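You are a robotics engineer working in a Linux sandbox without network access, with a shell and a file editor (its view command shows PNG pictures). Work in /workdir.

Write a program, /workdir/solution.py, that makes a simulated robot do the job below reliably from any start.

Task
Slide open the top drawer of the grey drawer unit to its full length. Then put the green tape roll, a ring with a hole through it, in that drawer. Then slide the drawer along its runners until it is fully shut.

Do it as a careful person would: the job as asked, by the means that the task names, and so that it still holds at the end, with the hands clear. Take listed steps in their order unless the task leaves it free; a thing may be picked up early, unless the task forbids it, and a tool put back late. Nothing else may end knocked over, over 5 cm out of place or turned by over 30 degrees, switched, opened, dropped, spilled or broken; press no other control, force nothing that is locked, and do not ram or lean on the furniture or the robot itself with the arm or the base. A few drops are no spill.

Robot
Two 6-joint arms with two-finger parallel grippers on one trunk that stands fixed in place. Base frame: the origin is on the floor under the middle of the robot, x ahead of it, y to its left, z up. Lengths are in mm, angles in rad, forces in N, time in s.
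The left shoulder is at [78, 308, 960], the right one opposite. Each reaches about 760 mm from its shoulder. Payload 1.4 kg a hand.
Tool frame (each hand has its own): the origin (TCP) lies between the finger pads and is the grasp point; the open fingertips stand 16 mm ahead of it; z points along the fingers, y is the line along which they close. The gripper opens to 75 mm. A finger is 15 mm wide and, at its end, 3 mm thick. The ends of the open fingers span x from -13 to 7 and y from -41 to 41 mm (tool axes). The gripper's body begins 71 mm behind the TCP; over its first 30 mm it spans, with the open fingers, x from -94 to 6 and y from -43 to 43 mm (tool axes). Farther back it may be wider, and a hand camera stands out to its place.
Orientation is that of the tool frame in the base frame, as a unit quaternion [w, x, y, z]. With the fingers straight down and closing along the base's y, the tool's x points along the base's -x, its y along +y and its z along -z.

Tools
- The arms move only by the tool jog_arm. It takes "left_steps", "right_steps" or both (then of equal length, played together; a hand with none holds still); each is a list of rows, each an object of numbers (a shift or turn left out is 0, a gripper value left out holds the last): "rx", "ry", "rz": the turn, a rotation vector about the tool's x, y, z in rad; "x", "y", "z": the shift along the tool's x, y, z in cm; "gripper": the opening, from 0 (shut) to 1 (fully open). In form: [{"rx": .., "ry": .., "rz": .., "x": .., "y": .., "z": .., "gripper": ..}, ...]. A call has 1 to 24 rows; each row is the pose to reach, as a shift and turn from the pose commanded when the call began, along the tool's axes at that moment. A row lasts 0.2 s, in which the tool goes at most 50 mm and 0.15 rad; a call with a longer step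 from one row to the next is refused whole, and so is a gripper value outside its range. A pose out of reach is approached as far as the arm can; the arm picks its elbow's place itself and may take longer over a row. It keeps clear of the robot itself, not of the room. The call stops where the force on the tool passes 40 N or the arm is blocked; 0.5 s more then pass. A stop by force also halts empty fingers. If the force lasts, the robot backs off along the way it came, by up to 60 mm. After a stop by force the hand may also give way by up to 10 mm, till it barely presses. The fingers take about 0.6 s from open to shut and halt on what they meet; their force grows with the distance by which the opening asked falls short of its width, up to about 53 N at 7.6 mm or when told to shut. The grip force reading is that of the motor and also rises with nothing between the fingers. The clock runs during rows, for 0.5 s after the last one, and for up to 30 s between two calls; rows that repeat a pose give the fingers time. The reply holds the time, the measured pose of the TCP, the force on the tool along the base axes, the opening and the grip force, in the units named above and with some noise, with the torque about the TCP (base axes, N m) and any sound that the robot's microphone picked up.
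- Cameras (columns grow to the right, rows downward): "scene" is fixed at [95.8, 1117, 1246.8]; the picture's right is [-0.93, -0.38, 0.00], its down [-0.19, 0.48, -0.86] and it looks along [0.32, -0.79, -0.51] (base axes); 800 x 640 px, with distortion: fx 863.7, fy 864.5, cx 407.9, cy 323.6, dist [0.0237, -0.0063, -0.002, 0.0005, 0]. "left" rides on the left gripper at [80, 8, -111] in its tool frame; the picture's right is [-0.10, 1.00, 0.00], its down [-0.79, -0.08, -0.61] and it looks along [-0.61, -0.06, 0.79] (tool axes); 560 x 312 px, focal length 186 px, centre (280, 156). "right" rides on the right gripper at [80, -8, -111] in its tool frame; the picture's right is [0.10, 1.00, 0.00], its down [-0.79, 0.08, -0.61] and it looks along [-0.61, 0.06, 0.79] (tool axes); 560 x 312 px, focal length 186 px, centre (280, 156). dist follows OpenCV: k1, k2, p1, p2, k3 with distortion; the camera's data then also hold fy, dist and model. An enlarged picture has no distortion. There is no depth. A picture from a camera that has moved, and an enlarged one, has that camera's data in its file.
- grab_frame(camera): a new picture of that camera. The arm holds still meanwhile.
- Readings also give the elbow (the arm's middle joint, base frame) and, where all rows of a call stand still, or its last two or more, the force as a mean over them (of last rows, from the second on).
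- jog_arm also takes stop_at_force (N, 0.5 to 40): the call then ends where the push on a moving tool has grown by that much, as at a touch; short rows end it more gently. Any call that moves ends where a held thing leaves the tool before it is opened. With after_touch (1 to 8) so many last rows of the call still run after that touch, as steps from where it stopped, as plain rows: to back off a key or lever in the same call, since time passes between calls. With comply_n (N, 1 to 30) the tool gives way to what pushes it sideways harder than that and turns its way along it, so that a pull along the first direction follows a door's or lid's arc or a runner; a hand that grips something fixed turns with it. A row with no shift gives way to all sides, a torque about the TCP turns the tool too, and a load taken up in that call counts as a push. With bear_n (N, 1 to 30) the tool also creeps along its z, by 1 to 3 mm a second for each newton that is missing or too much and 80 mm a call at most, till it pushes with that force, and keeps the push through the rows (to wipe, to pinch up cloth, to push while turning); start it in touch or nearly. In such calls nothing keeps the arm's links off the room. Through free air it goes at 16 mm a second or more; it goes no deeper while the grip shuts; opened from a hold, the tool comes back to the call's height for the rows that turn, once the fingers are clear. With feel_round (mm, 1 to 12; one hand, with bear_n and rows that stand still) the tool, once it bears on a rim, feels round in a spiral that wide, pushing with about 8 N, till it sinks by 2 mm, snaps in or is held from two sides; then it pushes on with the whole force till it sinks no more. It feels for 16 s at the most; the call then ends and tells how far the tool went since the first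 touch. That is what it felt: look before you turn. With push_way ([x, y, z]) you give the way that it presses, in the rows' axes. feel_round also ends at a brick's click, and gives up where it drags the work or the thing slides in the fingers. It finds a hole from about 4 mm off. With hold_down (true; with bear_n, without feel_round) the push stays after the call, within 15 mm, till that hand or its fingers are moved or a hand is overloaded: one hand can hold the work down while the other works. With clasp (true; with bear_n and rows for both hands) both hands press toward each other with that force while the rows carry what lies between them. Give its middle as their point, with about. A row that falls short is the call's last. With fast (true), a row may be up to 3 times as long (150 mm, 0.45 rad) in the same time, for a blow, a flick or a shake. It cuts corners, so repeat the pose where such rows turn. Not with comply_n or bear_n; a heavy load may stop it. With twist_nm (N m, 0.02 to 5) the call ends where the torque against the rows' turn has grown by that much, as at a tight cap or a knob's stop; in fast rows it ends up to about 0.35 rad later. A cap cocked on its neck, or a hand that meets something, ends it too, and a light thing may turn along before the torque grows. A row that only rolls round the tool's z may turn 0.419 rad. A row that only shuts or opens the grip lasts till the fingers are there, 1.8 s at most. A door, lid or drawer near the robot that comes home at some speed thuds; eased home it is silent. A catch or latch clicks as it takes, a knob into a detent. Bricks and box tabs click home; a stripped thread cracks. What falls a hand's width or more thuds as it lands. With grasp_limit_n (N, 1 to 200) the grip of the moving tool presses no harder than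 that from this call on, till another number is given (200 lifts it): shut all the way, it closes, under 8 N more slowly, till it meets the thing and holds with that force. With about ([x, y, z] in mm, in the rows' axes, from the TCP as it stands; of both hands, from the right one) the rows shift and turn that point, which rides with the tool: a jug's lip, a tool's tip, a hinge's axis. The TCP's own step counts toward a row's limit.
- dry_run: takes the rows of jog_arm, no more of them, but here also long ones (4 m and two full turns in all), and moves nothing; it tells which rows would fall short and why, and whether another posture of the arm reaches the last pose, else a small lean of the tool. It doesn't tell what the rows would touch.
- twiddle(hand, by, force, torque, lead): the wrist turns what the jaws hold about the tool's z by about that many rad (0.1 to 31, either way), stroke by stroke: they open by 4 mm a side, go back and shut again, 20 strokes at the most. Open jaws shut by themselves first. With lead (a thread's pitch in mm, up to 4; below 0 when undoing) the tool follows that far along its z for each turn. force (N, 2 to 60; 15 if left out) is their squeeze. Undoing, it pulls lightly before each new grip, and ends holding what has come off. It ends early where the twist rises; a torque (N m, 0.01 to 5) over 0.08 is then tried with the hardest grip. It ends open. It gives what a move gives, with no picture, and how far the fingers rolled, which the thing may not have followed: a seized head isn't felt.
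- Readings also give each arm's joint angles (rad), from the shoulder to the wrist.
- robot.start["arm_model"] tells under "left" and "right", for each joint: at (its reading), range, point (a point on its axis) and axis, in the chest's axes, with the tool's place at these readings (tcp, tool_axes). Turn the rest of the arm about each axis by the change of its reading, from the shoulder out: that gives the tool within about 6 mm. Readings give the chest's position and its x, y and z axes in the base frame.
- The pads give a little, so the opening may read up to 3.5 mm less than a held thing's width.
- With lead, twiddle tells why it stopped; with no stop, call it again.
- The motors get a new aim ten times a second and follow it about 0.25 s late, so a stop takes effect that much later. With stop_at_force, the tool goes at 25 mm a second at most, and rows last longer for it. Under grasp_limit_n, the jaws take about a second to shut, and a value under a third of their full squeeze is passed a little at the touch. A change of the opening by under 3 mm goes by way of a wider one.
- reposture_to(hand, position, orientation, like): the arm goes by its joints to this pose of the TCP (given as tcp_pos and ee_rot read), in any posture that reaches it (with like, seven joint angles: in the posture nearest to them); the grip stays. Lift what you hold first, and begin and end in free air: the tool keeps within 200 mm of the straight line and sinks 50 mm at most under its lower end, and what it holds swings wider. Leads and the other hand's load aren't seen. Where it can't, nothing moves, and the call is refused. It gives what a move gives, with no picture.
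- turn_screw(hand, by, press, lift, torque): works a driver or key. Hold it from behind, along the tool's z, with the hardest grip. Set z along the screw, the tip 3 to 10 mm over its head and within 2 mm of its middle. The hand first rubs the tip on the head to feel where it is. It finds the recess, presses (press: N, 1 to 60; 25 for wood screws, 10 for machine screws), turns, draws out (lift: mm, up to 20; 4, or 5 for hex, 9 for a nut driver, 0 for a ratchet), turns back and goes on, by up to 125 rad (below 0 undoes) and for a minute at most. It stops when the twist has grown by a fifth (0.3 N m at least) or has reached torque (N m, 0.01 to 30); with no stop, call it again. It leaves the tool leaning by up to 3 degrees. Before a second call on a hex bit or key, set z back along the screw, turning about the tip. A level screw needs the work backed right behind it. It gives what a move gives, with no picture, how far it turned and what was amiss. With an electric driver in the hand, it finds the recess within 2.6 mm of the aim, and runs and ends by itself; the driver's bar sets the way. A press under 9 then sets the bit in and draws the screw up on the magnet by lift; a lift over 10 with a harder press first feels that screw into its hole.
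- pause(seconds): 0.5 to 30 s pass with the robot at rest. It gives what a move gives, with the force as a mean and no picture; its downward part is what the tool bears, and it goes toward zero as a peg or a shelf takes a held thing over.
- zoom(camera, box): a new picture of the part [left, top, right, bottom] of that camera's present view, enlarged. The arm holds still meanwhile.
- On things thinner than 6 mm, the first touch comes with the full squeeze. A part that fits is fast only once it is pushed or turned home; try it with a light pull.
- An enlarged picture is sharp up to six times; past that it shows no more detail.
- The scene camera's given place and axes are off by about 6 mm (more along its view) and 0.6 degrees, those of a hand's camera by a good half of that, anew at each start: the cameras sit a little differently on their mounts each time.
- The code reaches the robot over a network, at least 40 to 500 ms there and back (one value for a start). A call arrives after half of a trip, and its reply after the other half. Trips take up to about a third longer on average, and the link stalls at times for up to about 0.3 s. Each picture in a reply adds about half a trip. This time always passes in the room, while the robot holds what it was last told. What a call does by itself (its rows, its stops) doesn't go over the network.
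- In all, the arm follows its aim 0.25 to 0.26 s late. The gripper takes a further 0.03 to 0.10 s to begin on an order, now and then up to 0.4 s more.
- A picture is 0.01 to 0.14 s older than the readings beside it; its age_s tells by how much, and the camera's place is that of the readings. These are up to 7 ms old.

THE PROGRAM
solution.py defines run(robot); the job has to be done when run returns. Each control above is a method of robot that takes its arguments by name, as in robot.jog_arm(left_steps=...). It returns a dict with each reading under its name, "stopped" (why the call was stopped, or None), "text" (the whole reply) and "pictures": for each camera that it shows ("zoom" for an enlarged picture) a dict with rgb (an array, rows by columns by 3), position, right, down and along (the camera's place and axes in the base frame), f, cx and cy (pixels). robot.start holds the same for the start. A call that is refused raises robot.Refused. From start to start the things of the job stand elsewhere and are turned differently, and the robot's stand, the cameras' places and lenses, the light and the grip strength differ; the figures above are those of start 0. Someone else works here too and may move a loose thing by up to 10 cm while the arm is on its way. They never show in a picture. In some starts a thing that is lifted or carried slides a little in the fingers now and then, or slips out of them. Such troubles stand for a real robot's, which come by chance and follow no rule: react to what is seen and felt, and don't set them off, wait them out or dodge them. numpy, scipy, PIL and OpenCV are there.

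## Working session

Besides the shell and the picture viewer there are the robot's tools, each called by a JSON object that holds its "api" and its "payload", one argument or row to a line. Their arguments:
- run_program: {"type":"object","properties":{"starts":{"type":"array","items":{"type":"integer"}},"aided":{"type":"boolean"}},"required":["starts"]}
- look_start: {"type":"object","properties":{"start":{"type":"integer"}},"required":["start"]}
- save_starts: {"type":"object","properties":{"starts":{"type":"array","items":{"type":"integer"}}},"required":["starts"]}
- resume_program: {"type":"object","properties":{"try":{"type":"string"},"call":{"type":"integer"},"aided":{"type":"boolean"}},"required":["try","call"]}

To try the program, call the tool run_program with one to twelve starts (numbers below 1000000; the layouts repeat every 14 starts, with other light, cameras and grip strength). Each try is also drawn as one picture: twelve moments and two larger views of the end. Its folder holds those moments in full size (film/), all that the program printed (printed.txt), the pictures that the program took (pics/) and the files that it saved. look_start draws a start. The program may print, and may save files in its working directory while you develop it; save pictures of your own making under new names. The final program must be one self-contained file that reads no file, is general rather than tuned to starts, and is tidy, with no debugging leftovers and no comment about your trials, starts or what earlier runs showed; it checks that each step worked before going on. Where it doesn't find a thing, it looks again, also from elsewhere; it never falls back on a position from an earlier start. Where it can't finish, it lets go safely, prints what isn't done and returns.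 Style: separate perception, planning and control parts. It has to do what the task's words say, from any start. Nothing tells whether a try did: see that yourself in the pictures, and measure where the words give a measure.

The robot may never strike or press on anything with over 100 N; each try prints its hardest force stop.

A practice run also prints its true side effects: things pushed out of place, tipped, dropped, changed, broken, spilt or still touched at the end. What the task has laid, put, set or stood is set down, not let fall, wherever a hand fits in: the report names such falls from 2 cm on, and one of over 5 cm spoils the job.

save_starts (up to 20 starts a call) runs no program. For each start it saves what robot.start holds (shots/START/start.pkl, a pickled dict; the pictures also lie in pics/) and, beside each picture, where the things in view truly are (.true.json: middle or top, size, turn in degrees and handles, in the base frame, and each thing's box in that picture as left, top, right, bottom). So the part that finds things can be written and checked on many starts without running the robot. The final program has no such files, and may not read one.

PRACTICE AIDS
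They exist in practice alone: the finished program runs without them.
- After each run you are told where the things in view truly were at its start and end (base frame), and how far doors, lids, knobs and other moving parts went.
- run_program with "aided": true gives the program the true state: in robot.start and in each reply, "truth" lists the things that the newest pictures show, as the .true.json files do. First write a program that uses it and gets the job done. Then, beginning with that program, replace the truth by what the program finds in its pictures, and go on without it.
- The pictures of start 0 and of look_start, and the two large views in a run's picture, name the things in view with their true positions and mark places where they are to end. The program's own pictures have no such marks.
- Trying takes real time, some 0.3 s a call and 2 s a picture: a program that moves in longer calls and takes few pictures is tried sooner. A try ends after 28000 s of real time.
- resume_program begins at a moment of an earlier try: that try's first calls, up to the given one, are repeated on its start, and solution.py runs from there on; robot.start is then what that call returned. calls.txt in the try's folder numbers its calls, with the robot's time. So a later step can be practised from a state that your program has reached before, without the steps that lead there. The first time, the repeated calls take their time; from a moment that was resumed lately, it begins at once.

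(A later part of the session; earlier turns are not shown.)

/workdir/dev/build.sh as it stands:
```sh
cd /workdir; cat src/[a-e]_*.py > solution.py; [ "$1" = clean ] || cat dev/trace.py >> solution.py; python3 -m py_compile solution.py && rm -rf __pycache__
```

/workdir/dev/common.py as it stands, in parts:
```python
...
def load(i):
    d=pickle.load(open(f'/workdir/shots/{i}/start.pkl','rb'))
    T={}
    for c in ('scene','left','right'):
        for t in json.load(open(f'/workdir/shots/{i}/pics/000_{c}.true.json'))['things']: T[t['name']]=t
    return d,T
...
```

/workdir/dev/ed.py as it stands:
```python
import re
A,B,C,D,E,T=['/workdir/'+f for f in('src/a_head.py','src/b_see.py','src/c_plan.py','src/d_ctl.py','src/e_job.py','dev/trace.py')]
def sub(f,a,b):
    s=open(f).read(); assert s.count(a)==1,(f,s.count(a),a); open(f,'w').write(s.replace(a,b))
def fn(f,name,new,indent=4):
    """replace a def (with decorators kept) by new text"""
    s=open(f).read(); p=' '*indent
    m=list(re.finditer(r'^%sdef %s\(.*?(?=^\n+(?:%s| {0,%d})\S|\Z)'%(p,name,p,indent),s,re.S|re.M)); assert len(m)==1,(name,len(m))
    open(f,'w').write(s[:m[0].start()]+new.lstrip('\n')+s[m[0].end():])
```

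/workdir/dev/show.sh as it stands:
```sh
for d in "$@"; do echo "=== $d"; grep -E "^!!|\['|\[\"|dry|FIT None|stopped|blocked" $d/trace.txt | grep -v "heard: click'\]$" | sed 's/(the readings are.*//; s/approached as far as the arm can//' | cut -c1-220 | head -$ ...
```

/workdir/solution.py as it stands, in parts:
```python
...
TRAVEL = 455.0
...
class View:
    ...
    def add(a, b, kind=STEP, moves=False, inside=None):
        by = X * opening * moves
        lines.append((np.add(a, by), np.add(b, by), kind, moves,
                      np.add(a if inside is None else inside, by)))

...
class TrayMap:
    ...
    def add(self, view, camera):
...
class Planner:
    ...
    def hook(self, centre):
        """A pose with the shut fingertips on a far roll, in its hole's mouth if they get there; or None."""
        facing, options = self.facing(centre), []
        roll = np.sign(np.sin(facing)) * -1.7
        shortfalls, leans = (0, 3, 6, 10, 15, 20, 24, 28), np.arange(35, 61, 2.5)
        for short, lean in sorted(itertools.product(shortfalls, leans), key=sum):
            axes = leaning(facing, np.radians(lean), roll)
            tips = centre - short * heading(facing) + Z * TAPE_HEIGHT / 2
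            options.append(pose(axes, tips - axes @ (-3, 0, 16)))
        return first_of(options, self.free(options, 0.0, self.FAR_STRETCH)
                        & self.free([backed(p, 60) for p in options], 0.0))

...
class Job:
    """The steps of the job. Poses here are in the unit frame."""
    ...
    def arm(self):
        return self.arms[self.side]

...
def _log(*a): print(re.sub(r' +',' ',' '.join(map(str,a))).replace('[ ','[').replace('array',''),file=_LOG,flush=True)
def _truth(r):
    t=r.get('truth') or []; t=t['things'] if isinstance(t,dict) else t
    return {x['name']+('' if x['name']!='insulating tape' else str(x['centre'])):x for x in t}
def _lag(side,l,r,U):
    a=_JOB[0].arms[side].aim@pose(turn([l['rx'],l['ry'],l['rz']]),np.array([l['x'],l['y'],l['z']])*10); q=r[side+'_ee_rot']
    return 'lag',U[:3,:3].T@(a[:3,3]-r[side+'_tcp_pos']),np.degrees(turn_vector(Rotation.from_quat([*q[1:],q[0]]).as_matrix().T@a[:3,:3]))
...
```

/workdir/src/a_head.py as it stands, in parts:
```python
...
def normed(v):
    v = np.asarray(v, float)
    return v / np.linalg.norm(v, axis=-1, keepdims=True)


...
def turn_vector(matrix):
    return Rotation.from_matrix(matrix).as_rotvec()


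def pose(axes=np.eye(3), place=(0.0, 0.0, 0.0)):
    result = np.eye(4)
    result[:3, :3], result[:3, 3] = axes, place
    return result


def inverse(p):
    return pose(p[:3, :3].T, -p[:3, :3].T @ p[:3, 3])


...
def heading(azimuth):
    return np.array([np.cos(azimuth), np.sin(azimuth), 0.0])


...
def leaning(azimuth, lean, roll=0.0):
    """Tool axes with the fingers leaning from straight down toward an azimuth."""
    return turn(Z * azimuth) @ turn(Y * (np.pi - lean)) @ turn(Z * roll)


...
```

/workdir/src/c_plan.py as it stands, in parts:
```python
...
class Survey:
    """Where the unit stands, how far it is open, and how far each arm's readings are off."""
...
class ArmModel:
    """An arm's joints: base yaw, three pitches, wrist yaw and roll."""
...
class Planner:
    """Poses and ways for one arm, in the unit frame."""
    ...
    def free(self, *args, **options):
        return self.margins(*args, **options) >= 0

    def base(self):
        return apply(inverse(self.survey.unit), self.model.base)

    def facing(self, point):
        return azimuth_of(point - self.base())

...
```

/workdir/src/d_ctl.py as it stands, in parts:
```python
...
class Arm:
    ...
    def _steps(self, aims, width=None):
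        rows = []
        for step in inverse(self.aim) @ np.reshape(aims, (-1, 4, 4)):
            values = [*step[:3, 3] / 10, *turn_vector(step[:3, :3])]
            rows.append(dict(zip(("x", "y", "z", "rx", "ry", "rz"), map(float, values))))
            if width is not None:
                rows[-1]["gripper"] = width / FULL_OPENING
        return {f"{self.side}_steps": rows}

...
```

View /workdir/runs/034_start9/film.png

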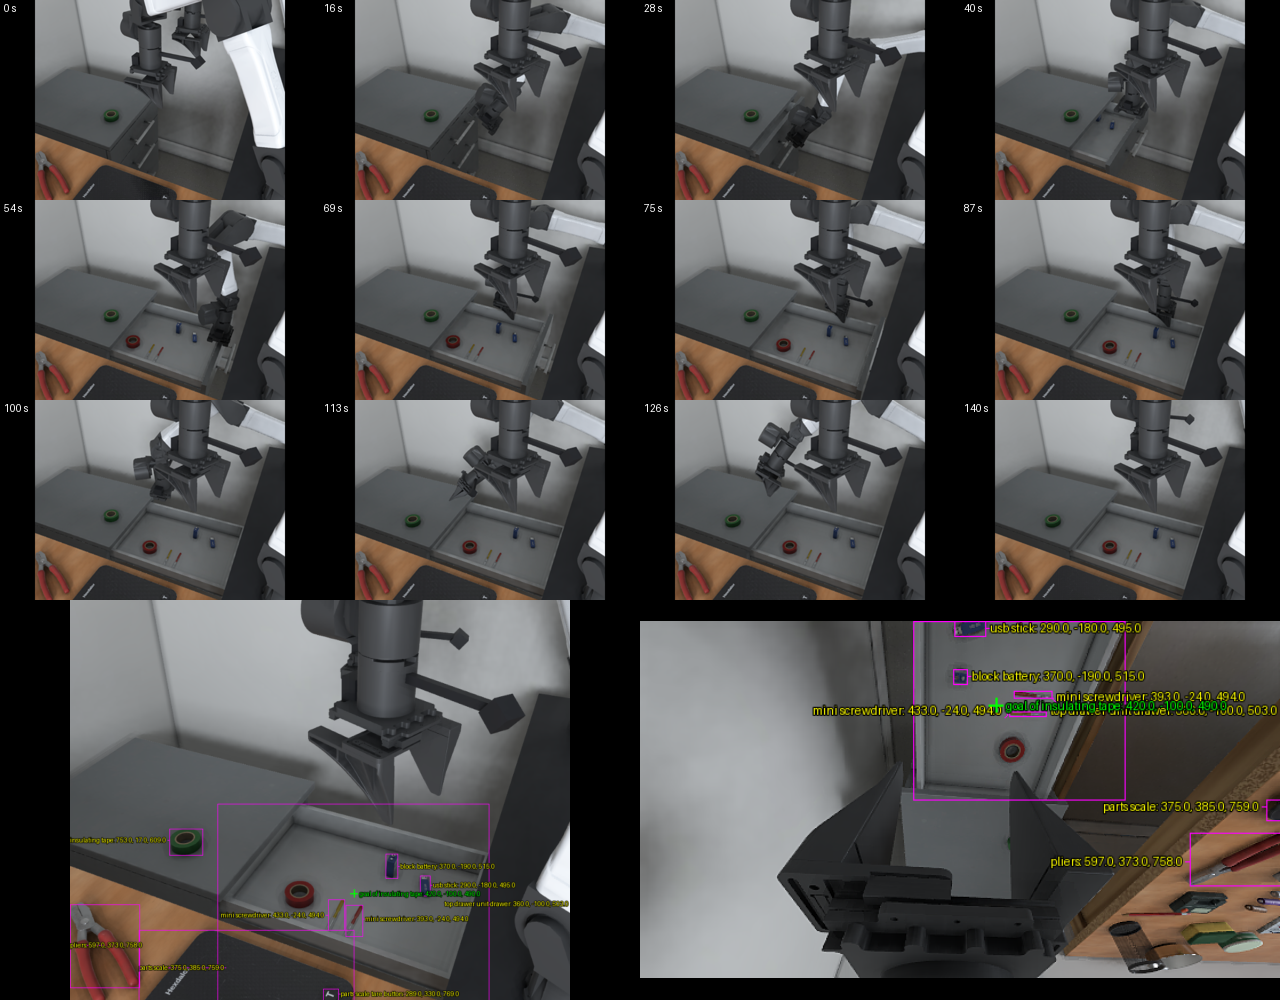

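```bash
cd /workdir; python3 dev/reach.py | head -28; python3 - <<'E'
import pickle,numpy as np
np.set_printoptions(precision=3,suppress=True,linewidth=170)
for s in (0,9,12,7,23,26):
    st=pickle.load(open(f'/workdir/shots/{s}/start.pkl','rb'))
    print(s,st['chest position'],[ (k,st['arm_model'][k]['point'][0],st['arm_model'][k]['point'][1]) for k in('left','right')])
print(st['arm_model']['right'])
E
grep -h -E "FAR|PUSHED|hook|Done|!!" runs/030_*/trace.txt runs/031_*/trace.txt | cut -c1-150 | head -60
```

```text
0 [507. 539. 609.] [-215.7 -171.8  609. ] [506.7 950.6] beyond 724/735/745: 0.00 0.00 0.00
1 [622. 450. 609.] [-234.1  -29.   609. ] [581.8 937.3] beyond 724/735/745: 0.00 0.00 0.00
2 [639. 550. 609.] [-367.  -87.  609.] [ 630.7 1028.5] beyond 724/735/745: 0.01 0.00 0.00
3 [463. 450. 609.] [-121.6  -90.5  609. ] [430.2 851.5] beyond 724/735/745: 0.00 0.00 0.00
4 [549. 534. 609.] [-241.8 -140.   609. ] [542.1 966.9] beyond 724/735/745: 0.00 0.00 0.00
5 [575. 506. 609.] [-240.4 -101.8  609. ] [554.7 956.6] beyond 724/735/745: 0.00 0.00 0.00
6 [670. 414. 609.] [-242.5   81.3  609. ] [620.6 939.1] beyond 724/735/745: 0.00 0.00 0.00
7 [707. -76. 609.] [-183.   26.  609.] [748.3 684.7] beyond 724/735/745: 0.34 0.28 0.21
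8 [531. 535. 609.] [-229.8 -153.4  609. ] [526.2 958.6] beyond 724/735/745: 0.00 0.00 0.00
9 [702. -43. 609.] [-128.  -57.  609.] [728.  691.6] beyond 724/735/745: 0.40 0.34 0.27
10 [662. 417. 609.] [-239.    22.6  609. ] [613.2 936.2] beyond 724/735/745: 0.00 0.00 0.00
11 [695. 385. 609.] [-239.7   68.6  609. ] [640.6 933.9] beyond 724/735/745: 0.05 0.01 0.00
12 [708. -76. 609.] [-134.  -24.  609.] [749.4 685.8] beyond 724/735/745: 0.41 0.34 0.26
13 [663. 432. 609.] [-250.3   12.7  609. ] [617.3 948.4] beyond 724/735/745: 0.00 0.00 0.00
14 [508. 539. 609.] [-216.4 -172.5  609. ] [507.8 951.2] beyond 724/735/745: 0.00 0.00 0.00
15 [622. 450. 609.] [-234.1  -29.   609. ] [581.7 937.3] beyond 724/735/745: 0.00 0.00 0.00
16 [639. 550. 609.] [-367.  -87.  609.] [ 630.5 1028.3] beyond 724/735/745: 0.01 0.00 0.00
17 [463. 451. 609.] [-122.3  -91.2  609. ] [430.4 852.4] beyond 724/735/745: 0.00 0.00 0.00
18 [549. 534. 609.] [-241.8 -140.   609. ] [542.2 966.8] beyond 724/735/745: 0.00 0.00 0.00
19 [575. 506. 609.] [-240.4 -101.8  609. ] [554.8 956.5] beyond 724/735/745: 0.00 0.00 0.00
20 [670. 414. 609.] [-242.5   81.3  609. ] [620.4 939. ] beyond 724/735/745: 0.00 0.00 0.00
21 [707. -76. 609.] [-183.   26.  609.] [748.4 684.6] beyond 724/735/745: 0.34 0.28 0.21
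22 [531. 535. 609.] [-229.8 -152.   609. ] [526.3 958.6] beyond 724/735/745: 0.00 0.00 0.00
23 [702. -43. 609.] [-128.  -57.  609.] [727.8 691.6] beyond 724/735/745: 0.40 0.34 0.27
24 [662. 417. 609.] [-239.    22.6  609. ] [613.2 936.2] beyond 724/735/745: 0.00 0.00 0.00
25 [695. 385. 609.] [-239.7   68.6  609. ] [640.6 934. ] beyond 724/735/745: 0.05 0.01 0.00
26 [708. -76. 609.] [-134.  -24.  609.] [749.2 685.8] beyond 724/735/745: 0.41 0.34 0.26
27 [663. 432. 609.] [-250.3   12.7  609. ] [617.3 948.4] beyond 724/735/745: 0.00 0.00 0.00
0 [0.2, 0.0, 960.0] [('left', [60.0, 300.0, -40.9], [78.5, 307.6, 0.0]), ('right', [60.0, -300.0, -40.9], [72.0, -284.0, 0.0])]
9 [-0.1, 0.0, 959.9] [('left', [60.0, 300.0, -40.9], [77.8, 290.8, 0.0]), ('right', [60.0, -300.0, -40.9], [79.2, -294.3, 0.0])]
12 [-0.2, -0.0, 960.0] [('left', [60.0, 300.0, -40.9], [75.6, 287.5, 0.0]), ('right', [60.0, -300.0, -40.9], [80.0, -299.3, 0.0])]
7 [0.0, 0.0, 960.0] [('left', [60.0, 300.0, -40.9], [78.5, 292.3, 0.0]), ('right', [60.0, -300.0, -40.9], [80.0, -298.9, 0.0])]
23 [0.0, -0.2, 959.9] [('left', [60.0, 300.0, -40.9], [76.1, 288.1, 0.0]), ('right', [60.0, -300.0, -40.9], [80.0, -299.2, 0.0])]
26 [-0.1, -0.1, 959.9] [('left', [60.0, 300.0, -40.9], [78.0, 291.2, 0.0]), ('right', [60.0, -300.0, -40.9], [79.4, -295.2, 0.0])]
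{'at': [0.2412, 0.33144, 0.0, 2.04971, 0.76777, 1.56486, 0.24033], 'range': [[-2.58309, 3.01942], [-1.53589, 2.05949], [0.0, 0.0], [0.03491, 3.05433], [-1.53589, 1.53589], [0.03491, 3.10669], [-2.05949, 2.05949]], 'point': [[60.0, -300.0, -40.9], [79.4, -295.2, 0.0], [79.4, -295.2, 0.0], [162.8, -274.7, 249.6], [369.0, -224.0, 113.5], [406.8, -214.7, 39.2], [368.2, -224.0, 4.2]], 'axis': [[0.0, 0.0, 1.0], [-0.2389, 0.9711, 0.0], [0.0, 0.0, 0.0], [-0.2389, 0.9711, 0.0], [-0.2389, 0.9711, 0.0], [-0.971, -0.2389, 0.0073], [-0.0085, 0.004, -1.0]], 'slides': [False, False, False, False, False, False, False], 'tcp': [323.1, -223.5, -126.4], 'tool_axes': [[-1.0, -0.0009, 0.0085], [-0.0008, 1.0, 0.0041], [-0.0085, 0.004, -1.0]]}
FAR 730.5546015158084
!! drag_nearer the roll lies beyond the fingertips' reach
FAR 729.7026101916055
!! drag_nearer the roll lies beyond the fingertips' reach
FAR 730.2508847786132
!! drag_nearer the roll lies beyond the fingertips' reach
FAR 730.5979855071711
!! drag_nearer the roll lies beyond the fingertips' reach
FAR 730.7109769792411
!! drag_nearer the roll lies beyond the fingertips' reach
FAR 730.5011679509196
!! drag_nearer the roll lies beyond the fingertips' reach
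FAR 731.5111296442221
!! drag_nearer the roll lies beyond the fingertips' reach
PUSHED to 724
FAR 777.3350820987037
!! drag_nearer the roll lies beyond the fingertips' reach
FAR 778.5913587526959
!! drag_nearer the roll lies beyond the fingertips' reach
FAR 775.9700714195827
!! drag_nearer the roll lies beyond the fingertips' reach
FAR 778.2483035882475
!! drag_nearer the roll lies beyond the fingertips' reach
FAR 779.1449919282885
!! drag_nearer the roll lies beyond the fingertips' reach
FAR 778.4355763066958
!! drag_nearer the roll lies beyond the fingertips' reach
FAR 776.3648400886356
!! drag_nearer the roll lies beyond the fingertips' reach
PUSHED to 724
FAR 730.483823260836
 hook right [-125.4 -53.8 627.9] lean 57 az 108
FAR 717.3845828436059
!! drag_nearer the roll lies beyond the fingertips' reach
FAR 717.0571407994689
 hook right [-128.2 -26.4 627.9] lean 57 az 105
 hook right [-121.6 -23.6 629.6] lean 50 az 105
 hook right [-116.2 -19.9 630.1] lean 48 az 104
!! drag_nearer the roll lies farther off than it seemed
 hook right [-118.1 -25.3 629. ] lean 52 az 105
 hook right [-115.3 -55.5 629.6] lean 50 az 107
 hook right [-119.2 -46.8 630.1] lean 48 az 106
```

```bash
cd /workdir; cat > dev/t17.py <<'E'
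import pickle, json, glob, numpy as np, itertools
src=''.join(open('/workdir/src/%s.py'%n).read() for n in ('a_head','b_see','c_plan','d_ctl','e_job'))
exec(src)
np.set_printoptions(precision=1,suppress=True,linewidth=170)
R=pickle.load(open('/workdir/runs/034_start9/rec.pkl','rb'))
sv=Survey(); sv.unit=R['true'][0]; sv.opening=455
for side in('right','left'):
    P=Planner(side,ArmModel(R['model'][side],np.array([0,0,960.])),sv)
    c=np.array([-179,-117,609.5]); f=P.facing(c); b=P.base()*(1,1,0); sg=-np.sign(np.sin(f))
    print(side,np.linalg.norm((c-b)[:2]),'sign',sg)
    for stretch in (509,513):
      for width in (0,75):
        res=[]
        for swing,lean,roll in itertools.product(np.arange(-.3,.31,.05),np.arange(50,80,2.5),(1.4,1.57,1.7,1.85,1.95)):
            axes=leaning(f+swing,np.radians(lean),sg*roll)
            tip=np.array([-3,width/2*np.sign(-axes[2,1]),16])
            ds=np.arange(670,730,1.)
            ps=[pose(axes,b+heading(f)*d+Z*619-axes@tip) for d in ds]
            ok=P.free(ps,width,stretch)
            if ok.any(): res.append((ds[ok].max(),round(swing,2),lean,roll))
        res.sort(reverse=True)
        print(stretch,width,[tuple(map(float,r)) for r in res[:4]],'now:',max([r for r in res if abs(r[1])<1e-3 and r[3]==1.7 and r[2]<=60],default=None))
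E
python3 dev/t17.py
```

```text
right 762.0616772939052 sign 1.0
509 0 [(710.0, -0.25, 65.0, 1.57), (710.0, -0.25, 65.0, 1.4), (710.0, -0.25, 62.5, 1.7), (710.0, -0.25, 62.5, 1.57)] now: (np.float64(703.0), np.float64(-0.0), np.float64(60.0), 1.7)
509 75 [(713.0, -0.2, 72.5, 1.57), (713.0, -0.2, 70.0, 1.7), (713.0, -0.25, 72.5, 1.57), (713.0, -0.25, 70.0, 1.7)] now: (np.float64(698.0), np.float64(-0.0), np.float64(60.0), 1.7)
513 0 [(714.0, -0.2, 62.5, 1.57), (714.0, -0.2, 60.0, 1.7), (714.0, -0.25, 62.5, 1.57), (714.0, -0.25, 62.5, 1.4)] now: (np.float64(707.0), np.float64(-0.0), np.float64(60.0), 1.7)
513 75 [(717.0, -0.2, 70.0, 1.7), (717.0, -0.2, 70.0, 1.57), (717.0, -0.25, 70.0, 1.7), (717.0, -0.25, 70.0, 1.57)] now: (np.float64(702.0), np.float64(-0.0), np.float64(60.0), 1.7)
left 748.5572790374829 sign -1.0
509 0 [(710.0, 0.25, 65.0, 1.57), (710.0, 0.25, 65.0, 1.4), (710.0, 0.25, 62.5, 1.7), (710.0, 0.25, 62.5, 1.57)] now: (np.float64(703.0), np.float64(-0.0), np.float64(60.0), 1.7)
509 75 [(713.0, 0.3, 72.5, 1.7), (713.0, 0.3, 72.5, 1.57), (713.0, 0.3, 70.0, 1.7), (713.0, 0.3, 70.0, 1.57)] now: (np.float64(698.0), np.float64(-0.0), np.float64(60.0), 1.7)
513 0 [(714.0, 0.3, 62.5, 1.57), (714.0, 0.25, 65.0, 1.4), (714.0, 0.25, 62.5, 1.57), (714.0, 0.25, 62.5, 1.4)] now: (np.float64(707.0), np.float64(-0.0), np.float64(60.0), 1.7)
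513 75 [(718.0, 0.3, 70.0, 1.7), (718.0, 0.25, 70.0, 1.7), (717.0, 0.3, 70.0, 1.57), (717.0, 0.3, 67.5, 1.7)] now: (np.float64(702.0), np.float64(-0.0), np.float64(60.0), 1.7)
```

```bash
cd /workdir; cat > dev/t18.py <<'E'
import glob,re,pickle,numpy as np
np.set_printoptions(precision=0,suppress=True,linewidth=170)
for f in sorted(glob.glob('/workdir/runs/*/trace.txt')):
    run=f.split('/')[-2]; s=int(run.split('start')[1].split('_')[0]) if 'start' in run else -1
    tr=open(f).read()
    if 'PUSHED' in tr: continue
    P=[]
    for l in tr.split('\n'):
        if 'TAPE' in l and 'true' in l:
            for m in re.finditer(r'\[\s*(-?[\d.]+),\s*(-?[\d.]+),\s*(609|610)\.\s*\]',l.split('true')[1]): P.append((np.array([float(m[1]),float(m[2])]),l))
        if 'not where it was seen' in l and l.startswith('!!'): P.append((None,l))
    try: U=pickle.load(open(f.replace('trace.txt','rec.pkl'),'rb'))['true'][0]
    except Exception: continue
    Q=[p for p,_ in P if p is not None]
    if not Q: continue
    miss=any(p is None for p,_ in P)
    j=[(a,b) for a,b in zip(Q,Q[1:]) if np.linalg.norm(a-b)>25]
    def D(p):
        q=U[:2,:2]@p+U[:2,3]; return min(np.linalg.norm(q-(60,300)),np.linalg.norm(q-(60,-300)))
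    if miss and j: a,b=j[0]; print(run,s%14,a,b,'moved %.0f  D %.0f -> %.0f'%(np.linalg.norm(a-b),D(a),D(b)))
    elif s%14 in(7,9,12): print(run,s%14,'-')
E
python3 dev/t18.py
```

```text
010_start2 2 [-367.  -87.] [-301. -143.] moved 86  D 631 -> 550
010_start7 7 -
010_start9 9 [-128.  -57.] [-154.    7.] moved 69  D 692 -> 695
013_start0 0 [-216. -172.] [-147. -109.] moved 93  D 507 -> 466
013_start12 12 -
013_start2 2 [-367.  -87.] [-431. -115.] moved 70  D 631 -> 682
013_start7 7 -
014_start7 7 -
016_start23 9 -
017_start33 5 [-240. -102.] [-263.  -41.] moved 65  D 555 -> 601
017_start34 6 [-242.   81.] [-293.  165.] moved 98  D 621 -> 711
017_start35 7 -
017_start40 12 -
018_start42 0 [-216. -172.] [-144. -144.] moved 77  D 507 -> 449
018_start45 3 [-122.  -90.] [-122.    9.] moved 100  D 430 -> 481
018_start49 7 -
018_start51 9 -
019_start49 7 -
019_start65 9 -
019_start68 12 -
023_start54 12 -
023_start63 7 -
023_start72 2 [-367.  -87.] [-299. -110.] moved 72  D 631 -> 559
026_start152 12 -
027_start12 12 -
029_start12 12 -
030_start12 12 -
030_start26 12 -
031_start12 12 -
031_start9 9 -
033_start216 6 [-242.   81.] [-293.  134.] moved 73  D 621 -> 692
034_start12 12 -
034_start3 3 [-122.  -90.] [-129.    8.] moved 99  D 430 -> 486
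034_start7 7 -
034_start9 9 [-128.  -57.] [-179. -117.] moved 79  D 692 -> 749
```

```bash
cd /workdir/dev; cat > e5.py <<'E'
from ed import *
sub(C,'''        """A pose with the shut fingertips on a far roll, in its hole's mouth if they get there; or None."""
        facing, options = self.facing(centre), []
        roll = np.sign(np.sin(facing)) * -1.7
        shortfalls, leans = (0, 3, 6, 10, 15, 20, 24, 28), np.arange(35, 61, 2.5)
        for short, lean in sorted(itertools.product(shortfalls, leans), key=sum):
            axes = leaning(facing, np.radians(lean), roll)
''','''        """A pose with the shut fingertips on a far roll, in its hole's mouth if they get there; or None.

        The hand lies on its side to keep the camera clear, swung so that its tips are in line with the arm.
        """
        facing, options = self.facing(centre), []
        side = np.sign(np.sin(facing))
        shortfalls, leans = (0, 3, 6, 10, 15, 20, 24, 28), np.arange(35, 63, 2.5)
        for short, lean in sorted(itertools.product(shortfalls, leans), key=sum):
            axes = leaning(facing + 0.22 * side, np.radians(lean), -1.7 * side)
''')
E
python3 e5.py; cat > lost.py <<'E'

# ---- development: spoil the reckoned opening after the first stroke each way ----
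_stroke=Job.stroke; _SEEN=set()
def _spoiling(s,sense):
    r=_stroke(s,sense)
    if sense not in _SEEN:
        _SEEN.add(sense)
        rng=np.random.default_rng(int(abs(s.robot.start['left_tcp_pos'][0])*1000+abs(s.robot.start['pictures']['scene']['position'][0])*10)+sense+1)
        by=rng.choice([-38,38]); s.survey.opening=float(np.clip(s.survey.opening+by,0,TRAVEL)); _log('!! SPOILT by',by)
    return r
Job.stroke=_spoiling
E
cd ..; sh dev/build.sh; cat dev/lost.py >> solution.py
```

```text
(no output)
```

{"api": "run_program", "payload": {
  "starts": [216,20,12,21,1,2,4,23],
  "aided": true
}}

```text
start 216: the program ran to its end; ended at 303 s after 169 calls; force stops 0; side effects: none; picture: runs/035_start216/film.png
truly, at the start (base frame, mm): top drawer unit drawer middle [611.0, 470.0, 503.0], slid to 0.0 (shut 0.0, open 455.0); insulating tape middle [670.0, 414.0, 609.0], turned 161.0 degrees; parts scale middle [-42.0, 502.0, 759.0], turned -45.0 degrees
truly, at the end (base frame, mm): top drawer unit drawer middle [611.0, 470.0, 503.0], slid to 0.0 (shut 0.0, open 455.0); insulating tape middle [691.0, 598.0, 500.0], turned 161.0 degrees; parts scale middle [-42.0, 502.0, 759.0], turned -45.0 degrees
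truly, parts that move: top drawer unit drawer slides from 0 (shut) to 455 (open) mm: 0 at the start, 0 to 434.5 on the way, 0 at the end; middle drawer unit drawer slides from 0 (shut) to 455 (open) mm: 0 at the start, 0 to 0 on the way, 0 at the end
Done: find the drawer unit
  the robot's column stops the drawer about 430 of 455 mm out
Done: open the top drawer fully
  the roll is not where it was seen
Done: put the green tape roll in the drawer
Done: shut the drawer

start 20: the program ran to its end; ended at 214 s after 147 calls; force stops 0; side effects: none; picture: runs/035_start20/film.png
truly, at the start (base frame, mm): top drawer unit drawer middle [611.0, 470.0, 503.0], slid to 0.0 (shut 0.0, open 455.0); insulating tape middle [670.0, 414.0, 609.0], turned 161.0 degrees; pliers middle [123.0, 650.0, 758.0], turned 15.0 degrees; parts scale middle [-42.0, 502.0, 759.0], turned -45.0 degrees
truly, at the end (base frame, mm): top drawer unit drawer middle [611.0, 470.0, 503.0], slid to -0.0 (shut 0.0, open 455.0); insulating tape middle [660.0, 619.0, 500.0], turned 162.0 degrees; pliers middle [123.0, 650.0, 758.0], turned 15.0 degrees; parts scale middle [-42.0, 502.0, 759.0], turned -45.0 degrees
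truly, parts that move: top drawer unit drawer slides from 0 (shut) to 455 (open) mm: 0 at the start, 0 to 434.5 on the way, -0 at the end; middle drawer unit drawer slides from 0 (shut) to 455 (open) mm: 0 at the start, 0 to 0 on the way, 0 at the end
Done: find the drawer unit
  the robot's column stops the drawer about 428 of 455 mm out
Done: open the top drawer fully
  the roll is not where it was seen
Done: put the green tape roll in the drawer
Done: shut the drawer

start 12: the program ran to its end; ended at 198 s after 159 calls; force stops 0; side effects: none; picture: runs/035_start12/film.png
truly, at the start (base frame, mm): top drawer unit drawer middle [815.0, -100.0, 503.0], slid to 0.0 (shut 0.0, open 455.0); insulating tape middle [708.0, -76.0, 609.0], turned 62.0 degrees; parts scale tare button middle [289.0, 330.0, 769.0], slid to -0.0 (shut 0.0, open 2.0); parts scale middle [375.0, 385.0, 759.0], turned -90.0 degrees; pliers middle [597.0, 373.0, 758.0], turned -30.0 degrees
truly, at the end (base frame, mm): top drawer unit drawer middle [360.0, -100.0, 503.0], slid to 455.0 (shut 0.0, open 455.0); insulating tape middle [708.0, -76.0, 609.0], turned 62.0 degrees; top drawer unit drawer inside top [420.0, -100.0, 490.0], turned -90.0 degrees; parts scale tare button middle [289.0, 330.0, 769.0], slid to -0.0 (shut 0.0, open 2.0); block battery middle [370.0, -190.0, 515.0], turned -90.0 degrees; parts scale middle [375.0, 385.0, 759.0], turned -90.0 degrees; usb stick middle [290.0, -180.0, 495.0], turned -70.0 degrees; mini screwdriver middle [446.0, -24.0, 494.0], turned -90.0 degrees; mini screwdriver middle [486.0, -24.0, 494.0], turned -87.0 degrees; insulating tape middle [576.0, -40.0, 500.0], turned -90.0 degrees; pliers middle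 [597.0, 373.0, 758.0], turned -30.0 degrees
truly, parts that move: top drawer unit drawer slides from 0 (shut) to 455 (open) mm: 0 at the start, 0 to 455 on the way, 455 at the end; parts scale tare button slides from 0 (shut) to 2 (open) mm: -0 at the start, -0 to -0 on the way, -0 at the end; middle drawer unit drawer slides from 0 (shut) to 455 (open) mm: 0 at the start, 0 to 0 on the way, 0 at the end
Done: find the drawer unit
  the right arm did not reach its goal
Done: open the top drawer fully
  no clear way for the right arm
  no clear way for the right arm
  no clear way for the right arm
  no clear way for the right arm
  no clear way for the right arm
  no clear way for the right arm
  no clear way for the right arm
  no clear way for the right arm
Not done: put the green tape roll in the drawer
Not done: shut the drawer

start 21: the program ran to its end; ended at 165 s after 138 calls; force stops 0; side effects: none; picture: runs/035_start21/film.png
truly, at the start (base frame, mm): top drawer unit drawer middle [765.0, -50.0, 503.0], slid to 0.0 (shut 0.0, open 455.0); insulating tape middle [707.0, -76.0, 609.0], turned -124.0 degrees; parts scale middle [325.0, 435.0, 759.0], turned -90.0 degrees; pliers middle [547.0, 423.0, 758.0], turned -30.0 degrees
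truly, at the end (base frame, mm): top drawer unit drawer middle [332.0, -50.0, 503.0], slid to 433.0 (shut 0.0, open 455.0); insulating tape middle [707.0, -76.0, 609.0], turned -124.0 degrees; top drawer unit drawer inside top [392.0, -50.0, 490.0], turned -90.0 degrees; parts scale middle [325.0, 435.0, 759.0], turned -90.0 degrees; block battery middle [342.0, -140.0, 515.0], turned -90.0 degrees; pliers middle [547.0, 423.0, 758.0], turned -30.0 degrees; usb stick middle [262.0, -130.0, 495.0], turned -70.0 degrees; mini screwdriver middle [376.0, 26.0, 494.0], turned -90.0 degrees; mini screwdriver middle [416.0, 26.0, 494.0], turned -87.0 degrees
truly, parts that move: top drawer unit drawer slides from 0 (shut) to 455 (open) mm: 0 at the start, 0 to 433 on the way, 433 at the end; middle drawer unit drawer slides from 0 (shut) to 455 (open) mm: 0 at the start, 0 to 0 on the way, 0 at the end
Done: find the drawer unit
  the robot's column stops the drawer about 436 of 455 mm out
Done: open the top drawer fully
  no clear way for the right arm
  no clear way for the right arm
  no clear way for the right arm
  no clear way for the right arm
  no clear way for the right arm
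  no clear way for the right arm
  no clear way for the right arm
  no clear way for the right arm
Not done: put the green tape roll in the drawer
Not done: shut the drawer

start 1: the program ran to its end; ended at 257 s after 150 calls; force stops 0; side effects: none; picture: runs/035_start1/film.png
truly, at the start (base frame, mm): top drawer unit drawer middle [647.0, 435.0, 503.0], slid to 0.0 (shut 0.0, open 455.0); insulating tape middle [622.0, 450.0, 609.0], turned 59.0 degrees; pliers middle [158.0, 615.0, 758.0], turned 15.0 degrees; parts scale middle [-7.0, 467.0, 759.0], turned -45.0 degrees; cell tester middle [233.0, 763.0, 759.0], turned -45.0 degrees; pencil middle [322.0, 781.0, 754.0], turned -37.0 degrees; pen pot middle [410.0, 820.0, 799.0], turned -45.0 degrees
truly, at the end (base frame, mm): top drawer unit drawer middle [647.0, 435.0, 503.0], slid to 0.0 (shut 0.0, open 455.0); insulating tape middle [827.0, 517.0, 500.0], turned 77.0 degrees; pliers middle [158.0, 615.0, 758.0], turned 15.0 degrees; parts scale middle [-7.0, 467.0, 759.0], turned -45.0 degrees; cell tester middle [233.0, 763.0, 759.0], turned -45.0 degrees; pencil middle [322.0, 781.0, 754.0], turned -37.0 degrees; pen pot middle [410.0, 820.0, 799.0], turned -45.0 degrees
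truly, parts that move: top drawer unit drawer slides from 0 (shut) to 455 (open) mm: 0 at the start, 0 to 455 on the way, 0 at the end; middle drawer unit drawer slides from 0 (shut) to 455 (open) mm: 0 at the start, 0 to 0 on the way, 0 at the end
Done: find the drawer unit
Done: open the top drawer fully
Done: put the green tape roll in the drawer
Done: shut the drawer

start 2: the program ran to its end; ended at 139 s after 141 calls; force stops 0; side effects: none; picture: runs/035_start2/film.png
truly, at the start (base frame, mm): top drawer unit drawer middle [611.0, 400.0, 503.0], slid to 0.0 (shut 0.0, open 455.0); insulating tape middle [639.0, 550.0, 609.0], turned -12.0 degrees; pliers middle [123.0, 580.0, 758.0], turned 15.0 degrees; parts scale middle [-43.0, 431.0, 759.0], turned -45.0 degrees; cell tester middle [197.0, 728.0, 759.0], turned -45.0 degrees; pencil middle [286.0, 746.0, 754.0], turned -37.0 degrees; pen pot middle [374.0, 785.0, 799.0], turned -45.0 degrees; small cube middle [28.0, 714.0, 770.0], turned -42.0 degrees
truly, at the end (base frame, mm): top drawer unit drawer middle [318.0, 106.0, 503.0], slid to 414.4 (shut 0.0, open 455.0); insulating tape middle [639.0, 550.0, 609.0], turned -12.0 degrees; top drawer unit drawer inside top [361.0, 149.0, 490.0], turned -45.0 degrees; pliers middle [123.0, 580.0, 758.0], turned 15.0 degrees; test key middle [232.0, 720.0, 769.0], slid to -0.0 (shut 0.0, open 2.0); parts scale middle [-43.0, 431.0, 759.0], turned -45.0 degrees; cell tester middle [197.0, 728.0, 759.0], turned -45.0 degrees; pencil middle [286.0, 746.0, 754.0], turned -37.0 degrees; tester contact middle [166.0, 736.0, 763.0], slid to -0.0 (shut 0.0, open 3.0); insulating tape middle [340.0, 213.0, 500.0], turned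 -45.0 degrees; pen pot middle [374.0, 785.0, 799.0], turned -45.0 degrees; small cube middle [28.0, 714.0, 770.0], turned -42.0 degrees; mini screwdriver middle [265.0, 161.0, 494.0], turned -42.0 degrees; mini screwdriver middle [237.0, 133.0, 494.0], turned -45.0 degrees
truly, parts that move: top drawer unit drawer slides from 0 (shut) to 455 (open) mm: 0 at the start, 0 to 414.5 on the way, 414.4 at the end; middle drawer unit drawer slides from 0 (shut) to 455 (open) mm: 0 at the start, 0 to 0 on the way, 0 at the end; test key slides from 0 (shut) to 2 (open) mm: -0 at the start, -0 to -0 on the way, -0 at the end; tester contact slides from 0 (shut) to 3 (open) mm: -0 at the start, -0 to -0 on the way, -0 at the end
Done: find the drawer unit
  the robot's column stops the drawer about 416 of 455 mm out
Done: open the top drawer fully
  no clear way for the left arm
  no clear way for the left arm
  no clear way for the left arm
  no clear way for the left arm
  no clear way for the left arm
  no clear way for the left arm
  no clear way for the left arm
  no clear way for the left arm
Not done: put the green tape roll in the drawer
Not done: shut the drawer

start 4: the program ran to its end; ended at 243 s after 158 calls; force stops 0; side effects: none; picture: runs/035_start4/film.png
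truly, at the start (base frame, mm): top drawer unit drawer middle [647.0, 435.0, 503.0], slid to 0.0 (shut 0.0, open 455.0); insulating tape middle [549.0, 534.0, 609.0], turned -94.0 degrees; pliers middle [158.0, 615.0, 758.0], turned 15.0 degrees; pencil middle [322.0, 781.0, 754.0], turned -37.0 degrees; cell tester middle [233.0, 763.0, 759.0], turned -45.0 degrees; parts scale middle [-7.0, 467.0, 759.0], turned -45.0 degrees
truly, at the end (base frame, mm): top drawer unit drawer middle [647.0, 435.0, 503.0], slid to 0.0 (shut 0.0, open 455.0); insulating tape middle [700.0, 605.0, 500.0], turned -94.0 degrees; pliers middle [158.0, 615.0, 758.0], turned 15.0 degrees; pencil middle [322.0, 781.0, 754.0], turned -37.0 degrees; cell tester middle [233.0, 763.0, 759.0], turned -45.0 degrees; parts scale middle [-7.0, 467.0, 759.0], turned -45.0 degrees; pen pot middle [410.0, 820.0, 799.0], turned -45.0 degrees
truly, parts that move: top drawer unit drawer slides from 0 (shut) to 455 (open) mm: 0 at the start, 0 to 455 on the way, 0 at the end; middle drawer unit drawer slides from 0 (shut) to 455 (open) mm: 0 at the start, 0 to 0 on the way, 0 at the end
Done: find the drawer unit
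  the left arm did not reach its goal
Done: open the top drawer fully
Done: put the green tape roll in the drawer
Done: shut the drawer

start 23: the program ran to its end; ended at 164 s after 135 calls; force stops 0; side effects: none; picture: runs/035_start23/film.png
truly, at the start (base frame, mm): top drawer unit drawer middle [815.0, -100.0, 503.0], slid to 0.0 (shut 0.0, open 455.0); insulating tape middle [702.0, -43.0, 609.0], turned -52.0 degrees; parts scale tare button middle [289.0, 330.0, 769.0], slid to -0.0 (shut 0.0, open 2.0); parts scale middle [375.0, 385.0, 759.0], turned -90.0 degrees; pliers middle [597.0, 373.0, 758.0], turned -30.0 degrees
truly, at the end (base frame, mm): top drawer unit drawer middle [360.0, -100.0, 503.0], slid to 455.0 (shut 0.0, open 455.0); insulating tape middle [702.0, -43.0, 609.0], turned -52.0 degrees; top drawer unit drawer inside top [420.0, -100.0, 490.0], turned -90.0 degrees; parts scale tare button middle [289.0, 330.0, 769.0], slid to -0.0 (shut 0.0, open 2.0); parts scale middle [375.0, 385.0, 759.0], turned -90.0 degrees; block battery middle [370.0, -190.0, 515.0], turned -90.0 degrees; usb stick middle [290.0, -180.0, 495.0], turned -70.0 degrees; pliers middle [597.0, 373.0, 758.0], turned -30.0 degrees; mini screwdriver middle [433.0, -24.0, 494.0], turned -87.0 degrees; mini screwdriver middle [393.0, -24.0, 494.0], turned -90.0 degrees; insulating tape middle [523.0, -40.0, 500.0], turned -90.0 degrees
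truly, parts that move: top drawer unit drawer slides from 0 (shut) to 455 (open) mm: 0 at the start, 0 to 455 on the way, 455 at the end; parts scale tare button slides from 0 (shut) to 2 (open) mm: -0 at the start, -0 to -0 on the way, -0 at the end; middle drawer unit drawer slides from 0 (shut) to 455 (open) mm: 0 at the start, 0 to 0 on the way, 0 at the end
Done: find the drawer unit
Done: open the top drawer fully
  no clear way for the right arm
  no clear way for the right arm
  no clear way for the right arm
  no clear way for the right arm
  no clear way for the right arm
  no clear way for the right arm
  no clear way for the right arm
  no clear way for the right arm
Not done: put the green tape roll in the drawer
Not done: shut the drawer
```

```bash
cd /workdir; N=14 sh dev/show.sh runs/035_* | cut -c1-700; grep -A14 -m1 ">> locate_tape" runs/035_start12/trace.txt | cut -c1-220;  grep -A14 -m1 ">> locate_tape" runs/035_start2/trace.txt | cut -c1-220; grep -m2 -A3 "dry_run" runs/035_start23/calls.txt | cut -c1-400 | tail -3
```

```text
=== runs/035_start1
!! SPOILT by -38
!! SPOILT by 38
6:118/0.79(+0) 9:112/0.70(+0) 20:109/0.78(-6) 24:96/0.72(-2) 39:88/0.76(+5) 59:181/0.81(+4) 62:176/0.82(+5) 67:30/0.66(-2) 86:78/0.80(-2) 96:70/0.73(-2) 110:69/0.74(+24) 113:81/0.78(+22) 125:76/0.61(+2) 129:123/0.77(+1) 147:110/0.69(+0) 
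=== runs/035_start12
!! SPOILT by -38
!! take_hold the right arm did not reach its goal
!! stroke the right arm did not reach its goal
86 dry ort: row 4 (row 4: the arm is stretched; short by 82.0 mm and 4.52 rad; another posture of the arm reaches
87 dry ort: row 5 (row 5: the arm is stretched; short by 82.0 mm and 4.52 rad; another posture of the arm reaches
88 dry ort: row 4 (row 4: the arm can't take that pose from this posture; short by 96.0 mm and 4.52 rad; another 
89 dry ort: row 5 (row 5: the arm can't take that pose from this posture; short by 96.0 mm and 4.52 rad; another 
90 dry ort: row 4 (row 4: the arm can't take that pose from this posture; short by 83.0 mm and 4.52 rad; another 
91 dry ort: row 4 (row 4: the arm can't take that pose from this posture; short by 105.0 mm and 4.241 rad; anothe
92 dry ort: row 5, 6 (row 5: the arm can't take that pose from this posture; short by 46.0 mm and 4.032 rad; anot
93 dry ort: row 5, 6 (row 5: the arm can't take that pose from this posture; short by 65.0 mm and 3.595 rad; anot
!! drag_nearer no clear way for the right arm
95 dry ort: row 4 (row 4: the arm is stretched; short by 83.0 mm and 4.52 rad; another posture of the arm reaches
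96 dry ort: row 5 (row 5: the arm is stretched; short by 82.0 mm and 4.52 rad; another posture of the arm reaches
6:111/0.78(-0) 10:138/0.84(+0) 25:93/0.66(-29) 28:90/0.65(-29) 41:71/0.43(-135) 41:61/0.47(-153) 41:73/0.49(-89) 41:85/0.71(-11) 41:90/0.73(+8) 41:93/0.78(+2) 41:88/0.72(+9) 41:85/0.57(+70) 41:89/0.51(+157) 41:92/0.51(+158) 41:91/0.48(+200) 41:91/0.48(+210) 41:89/0.47(+229) 41:88/0.43(+290) 45:87/0.70(-0) 48:90/0.74(-2) 61:87/0.78(+2) 80:167/0.80(+4) 84:191/0.86(+5) 
=== runs/035_start2
!! SPOILT by 38
62 dry rt: row 5 (row 5: the arm is stretched; short by 56.0 mm and 4.677 rad; another posture of the arm reaches
63 dry rt: row 5 (row 5: the arm can't take that pose from this posture; short by 68.0 mm and 4.485 rad; another 
64 dry rt: row 5 (row 5: the arm can't take that pose from this posture; short by 74.0 mm and 4.485 rad; another 
65 dry rt: row 5 (row 5: the arm is stretched; short by 64.0 mm and 4.66 rad; another posture of the arm reaches 
66 dry rt: row 6 (row 6: the arm is stretched; short by 56.0 mm and 4.677 rad; another posture of the arm reaches
67 dry rt: row 6 (row 6: the arm can't take that pose from this posture; short by 69.0 mm and 4.485 rad; another 
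68 dry rt: row 6 (row 6: the arm is stretched; short by 56.0 mm and 4.677 rad; another posture of the arm reaches
69 dry rt: row 6 (row 6: the arm can't take that pose from this posture; short by 75.0 mm and 4.485 rad; another 
!! drag_nearer no clear way for the left arm
72 dry rt: row 5 (row 5: the arm is stretched; short by 56.0 mm and 4.677 rad; another posture of the arm reaches
73 dry rt: row 5 (row 5: the arm can't take that pose from this posture; short by 68.0 mm and 4.485 rad; another 
74 dry rt: row 5 (row 5: the arm can't take that pose from this posture; short by 74.0 mm and 4.485 rad; another 
75 dry rt: row 5 (row 5: the arm is stretched; short by 64.0 mm and 4.677 rad; another posture of the arm reaches
7:118/0.79(+0) 10:104/0.63(+0) 22:70/0.70(+10) 26:107/0.73(+2) 40:67/0.74(+4) 56:157/0.75(+3) 59:168/0.84(+6) 
=== runs/035_start20
!! SPOILT by -38
!! pick the roll is not where it was seen
!! SPOILT by 38
6:109/0.75(+0) 9:120/0.69(+0) 20:101/0.70(-4) 24:85/0.63(-5) 43:90/0.74(+5) 61:163/0.78(+4) 64:164/0.78(+7) 68:28/0.67(-7) 76:29/0.65(-7) 89:91/0.78(-7) 97:100/0.73(-5) 110:70/0.65(+9) 113:87/0.73(+6) 125:83/0.65(-1) 129:102/0.69(+4) 145:104/0.66(+0) 
=== runs/035_start21
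!! SPOILT by 38
66 dry ort: row 5 (row 5: the arm is stretched; short by 58.0 mm and 4.765 rad; another posture of the arm reache
67 dry ort: row 6 (row 6: the arm is stretched; short by 58.0 mm and 4.747 rad; another posture of the arm reache
68 dry ort: row 5 (row 5: the arm is stretched; short by 68.0 mm and 4.73 rad; another posture of the arm reaches
69 dry ort: row 6 (row 6: the arm is stretched; short by 68.0 mm and 4.73 rad; another posture of the arm reaches
70 dry ort: row 5 (row 5: the arm is stretched; short by 74.0 mm and 4.573 rad; another posture of the arm reache
71 dry ort: row 5 (row 5: the arm is stretched; short by 59.0 mm and 4.747 rad; another posture of the arm reache
72 dry ort: row 5 (row 5: the arm is stretched; short by 57.0 mm and 4.765 rad; another posture of the arm reache
73 dry ort: row 6 (row 6: the arm is stretched; short by 66.0 mm and 4.747 rad; another posture of the arm reache
!! drag_nearer no clear way for the right arm
75 dry ort: row 5 (row 5: the arm is stretched; short by 59.0 mm and 4.747 rad; another posture of the arm reache
76 dry ort: row 6 (row 6: the arm is stretched; short by 57.0 mm and 4.747 rad; another posture of the arm reache
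77 dry ort: row 5 (row 5: the arm is stretched; short by 68.0 mm and 4.73 rad; another posture of the arm reaches
78 dry ort: row 6 (row 6: the arm is stretched; short by 67.0 mm and 4.73 rad; another posture of the arm reaches
6:107/0.76(+0) 9:114/0.68(+0) 21:68/0.59(+18) 24:79/0.60(+13) 36:78/0.74(+16) 61:169/0.74(+4) 64:172/0.80(+4) 
=== runs/035_start216
!! SPOILT by 38
!! pick the roll is not where it was seen
!! SPOILT by 38
6:107/0.73(+0) 9:117/0.69(+0) 20:49/0.52(+24) 24:61/0.66(+12) 41:79/0.68(+23) 59:141/0.68(+2) 62:155/0.75(+7) 66:27/0.68(-4) 74:16/0.85(-4) 90:27/0.67(-4) 104:73/0.72(-4) 113:91/0.71(-1) 128:56/0.62(+8) 131:80/0.70(+4) 146:83/0.63(-3) 150:102/0.69(+2) 167:105/0.65(+0) 
=== runs/035_start23
!! SPOILT by -38
63 dry ort: row 4 (row 4: the arm is stretched; short by 84.0 mm and 4.416 rad; another posture of the arm reache
64 dry ort: row 5 (row 5: the arm is stretched; short by 85.0 mm and 4.398 rad; another posture of the arm reache
65 dry ort: row 4 (row 4: the arm is stretched; short by 97.0 mm and 4.398 rad; another posture of the arm reache
66 dry ort: row 5 (row 5: the arm is stretched; short by 98.0 mm and 4.398 rad; another posture of the arm reache
67 dry ort: row 4 (row 4: the arm can't take that pose from this posture; short by 84.0 mm and 4.416 rad; another
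68 dry ort: row 4 (row 4: the arm can't take that pose from this posture; short by 106.0 mm and 4.136 rad; anothe
69 dry ort: row 5, 6 (row 5: the arm can't take that pose from this posture; short by 47.0 mm and 3.91 rad; anoth
70 dry ort: row 5, 6 (row 5: the arm can't take that pose from this posture; short by 64.0 mm and 3.386 rad; anot
!! drag_nearer no clear way for the right arm
72 dry ort: row 4 (row 4: the arm is stretched; short by 85.0 mm and 4.398 rad; another posture of the arm reache
73 dry ort: row 5 (row 5: the arm is stretched; short by 84.0 mm and 4.398 rad; another posture of the arm reache
74 dry ort: row 4 (row 4: the arm is stretched; short by 98.0 mm and 4.398 rad; another posture of the arm reache
75 dry ort: row 5 (row 5: the arm is stretched; short by 98.0 mm and 4.398 rad; another posture of the arm reache
6:105/0.77(+0) 9:118/0.75(-0) 21:81/0.65(-14) 24:85/0.62(-9) 37:89/0.74(-1) 57:172/0.81(+2) 61:183/0.85(+4) 
=== runs/035_start4
!! SPOILT by -38
!! take_hold the left arm did not reach its goal
!! stroke the left arm did not reach its goal
!! SPOILT by 38
6:109/0.67(+0) 9:106/0.63(+0) 22:78/0.57(-34) 25:74/0.54(-30) 37:59/0.44(-266) 37:58/0.44(-256) 37:67/0.48(-170) 37:72/0.52(-168) 37:75/0.53(-122) 37:82/0.59(-77) 37:115/0.69(-10) 37:126/0.71(+4) 37:127/0.71(+4) 37:124/0.71(+4) 37:107/0.60(+29) 37:109/0.54(+96) 37:103/0.54(+96) 37:103/0.49(+169) 41:58/0.62(-3) 54:80/0.70(-4) 69:151/0.71(+3) 72:177/0.78(+6) 77:27/0.81(+0) 94:80/0.74(+0) 102:71/0.60(+0) 117:69/0.66(-6) 120:70/0.66(-2) 134:90/0.68(+0) 138:111/0.70(+1) 156:105/0.63(+0) 
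>> locate_tape
85 TAPE (([-133.9, -24.6, 609.7]), [0.03, 0.02, 1.0]) true (([-134., -24., 609.]), 0) (([-2., -60., 500.]), 0)
>> pick
>> drag_nearer 18.0
 hook right [-122.6 -26.2 630.6] lean 45 az 92
86 dry ort: row 4 (row 4: the arm is stretched; short by 82.0 mm and 4.52 rad; another posture of the arm reaches
87 dry ort: row 5 (row 5: the arm is stretched; short by 82.0 mm and 4.52 rad; another posture of the arm reaches
88 dry ort: row 4 (row 4: the arm can't take that pose from this posture; short by 96.0 mm and 4.52 rad; another 
89 dry ort: row 5 (row 5: the arm can't take that pose from this posture; short by 96.0 mm and 4.52 rad; another 
90 dry ort: row 4 (row 4: the arm can't take that pose from this posture; short by 83.0 mm and 4.52 rad; another 
91 dry ort: row 4 (row 4: the arm can't take that pose from this posture; short by 105.0 mm and 4.241 rad; anothe
92 dry ort: row 5, 6 (row 5: the arm can't take that pose from this posture; short by 46.0 mm and 4.032 rad; anot
93 dry ort: row 5, 6 (row 5: the arm can't take that pose from this posture; short by 65.0 mm and 3.595 rad; anot
!! drag_nearer no clear way for the right arm
>> locate_tape
>> locate_tape
60 TAPE None true (([-367., -87., 609.]), 0) (([82.7, -60.1, 500. ]), 0)
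61 TAPE (([-380.4, -69.4, 594.5]), [0.06, 0.0, 1.0]) true (([-367., -87., 609.]), 0) (([82.7, -60.1, 500. ]), 0)
>> pick
>> drag_nearer 18.0
 hook left [-371.2 -68.1 632.3] lean 35 az -94
62 dry rt: row 5 (row 5: the arm is stretched; short by 56.0 mm and 4.677 rad; another posture of the arm reaches
63 dry rt: row 5 (row 5: the arm can't take that pose from this posture; short by 68.0 mm and 4.485 rad; another 
64 dry rt: row 5 (row 5: the arm can't take that pose from this posture; short by 74.0 mm and 4.485 rad; another 
65 dry rt: row 5 (row 5: the arm is stretched; short by 64.0 mm and 4.66 rad; another posture of the arm reaches 
66 dry rt: row 6 (row 6: the arm is stretched; short by 56.0 mm and 4.677 rad; another posture of the arm reaches
67 dry rt: row 6 (row 6: the arm can't take that pose from this posture; short by 69.0 mm and 4.485 rad; another 
68 dry rt: row 6 (row 6: the arm is stretched; short by 56.0 mm and 4.677 rad; another posture of the arm reaches
69 dry rt: row 6 (row 6: the arm can't take that pose from this posture; short by 75.0 mm and 4.485 rad; another 
!! drag_nearer no clear way for the left arm
8 20.2 s jog_arm
9 20.5 s zoom
10 23.0 s jog_arm
```

```bash
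cd /workdir/dev; cat > e6.py <<'E'
from ed import *
sub(D,'''        rows = []
        for step in inverse(self.aim) @ np.reshape(aims, (-1, 4, 4)):
            values = [*step[:3, 3] / 10, *turn_vector(step[:3, :3])]
            rows.append(dict(zip(("x", "y", "z", "rx", "ry", "rz"), map(float, values))))
''','''        """Poses as rows for the robot; a turn counts on past half a circle."""
        rows, turned = [], np.zeros(3)
        for step in inverse(self.aim) @ np.reshape(aims, (-1, 4, 4)):
            before, turned = turned, turn_vector(step[:3, :3])
            if np.linalg.norm(turned - before) > np.pi:
                turned = turned - 2 * np.pi * normed(turned)
            rows.append(dict(zip(("x", "y", "z", "rx", "ry", "rz"), map(float, [*step[:3, 3] / 10, *turned]))))
''')
E
python3 e6.py; cd ..; sh dev/build.sh
```

```text
(no output)
```

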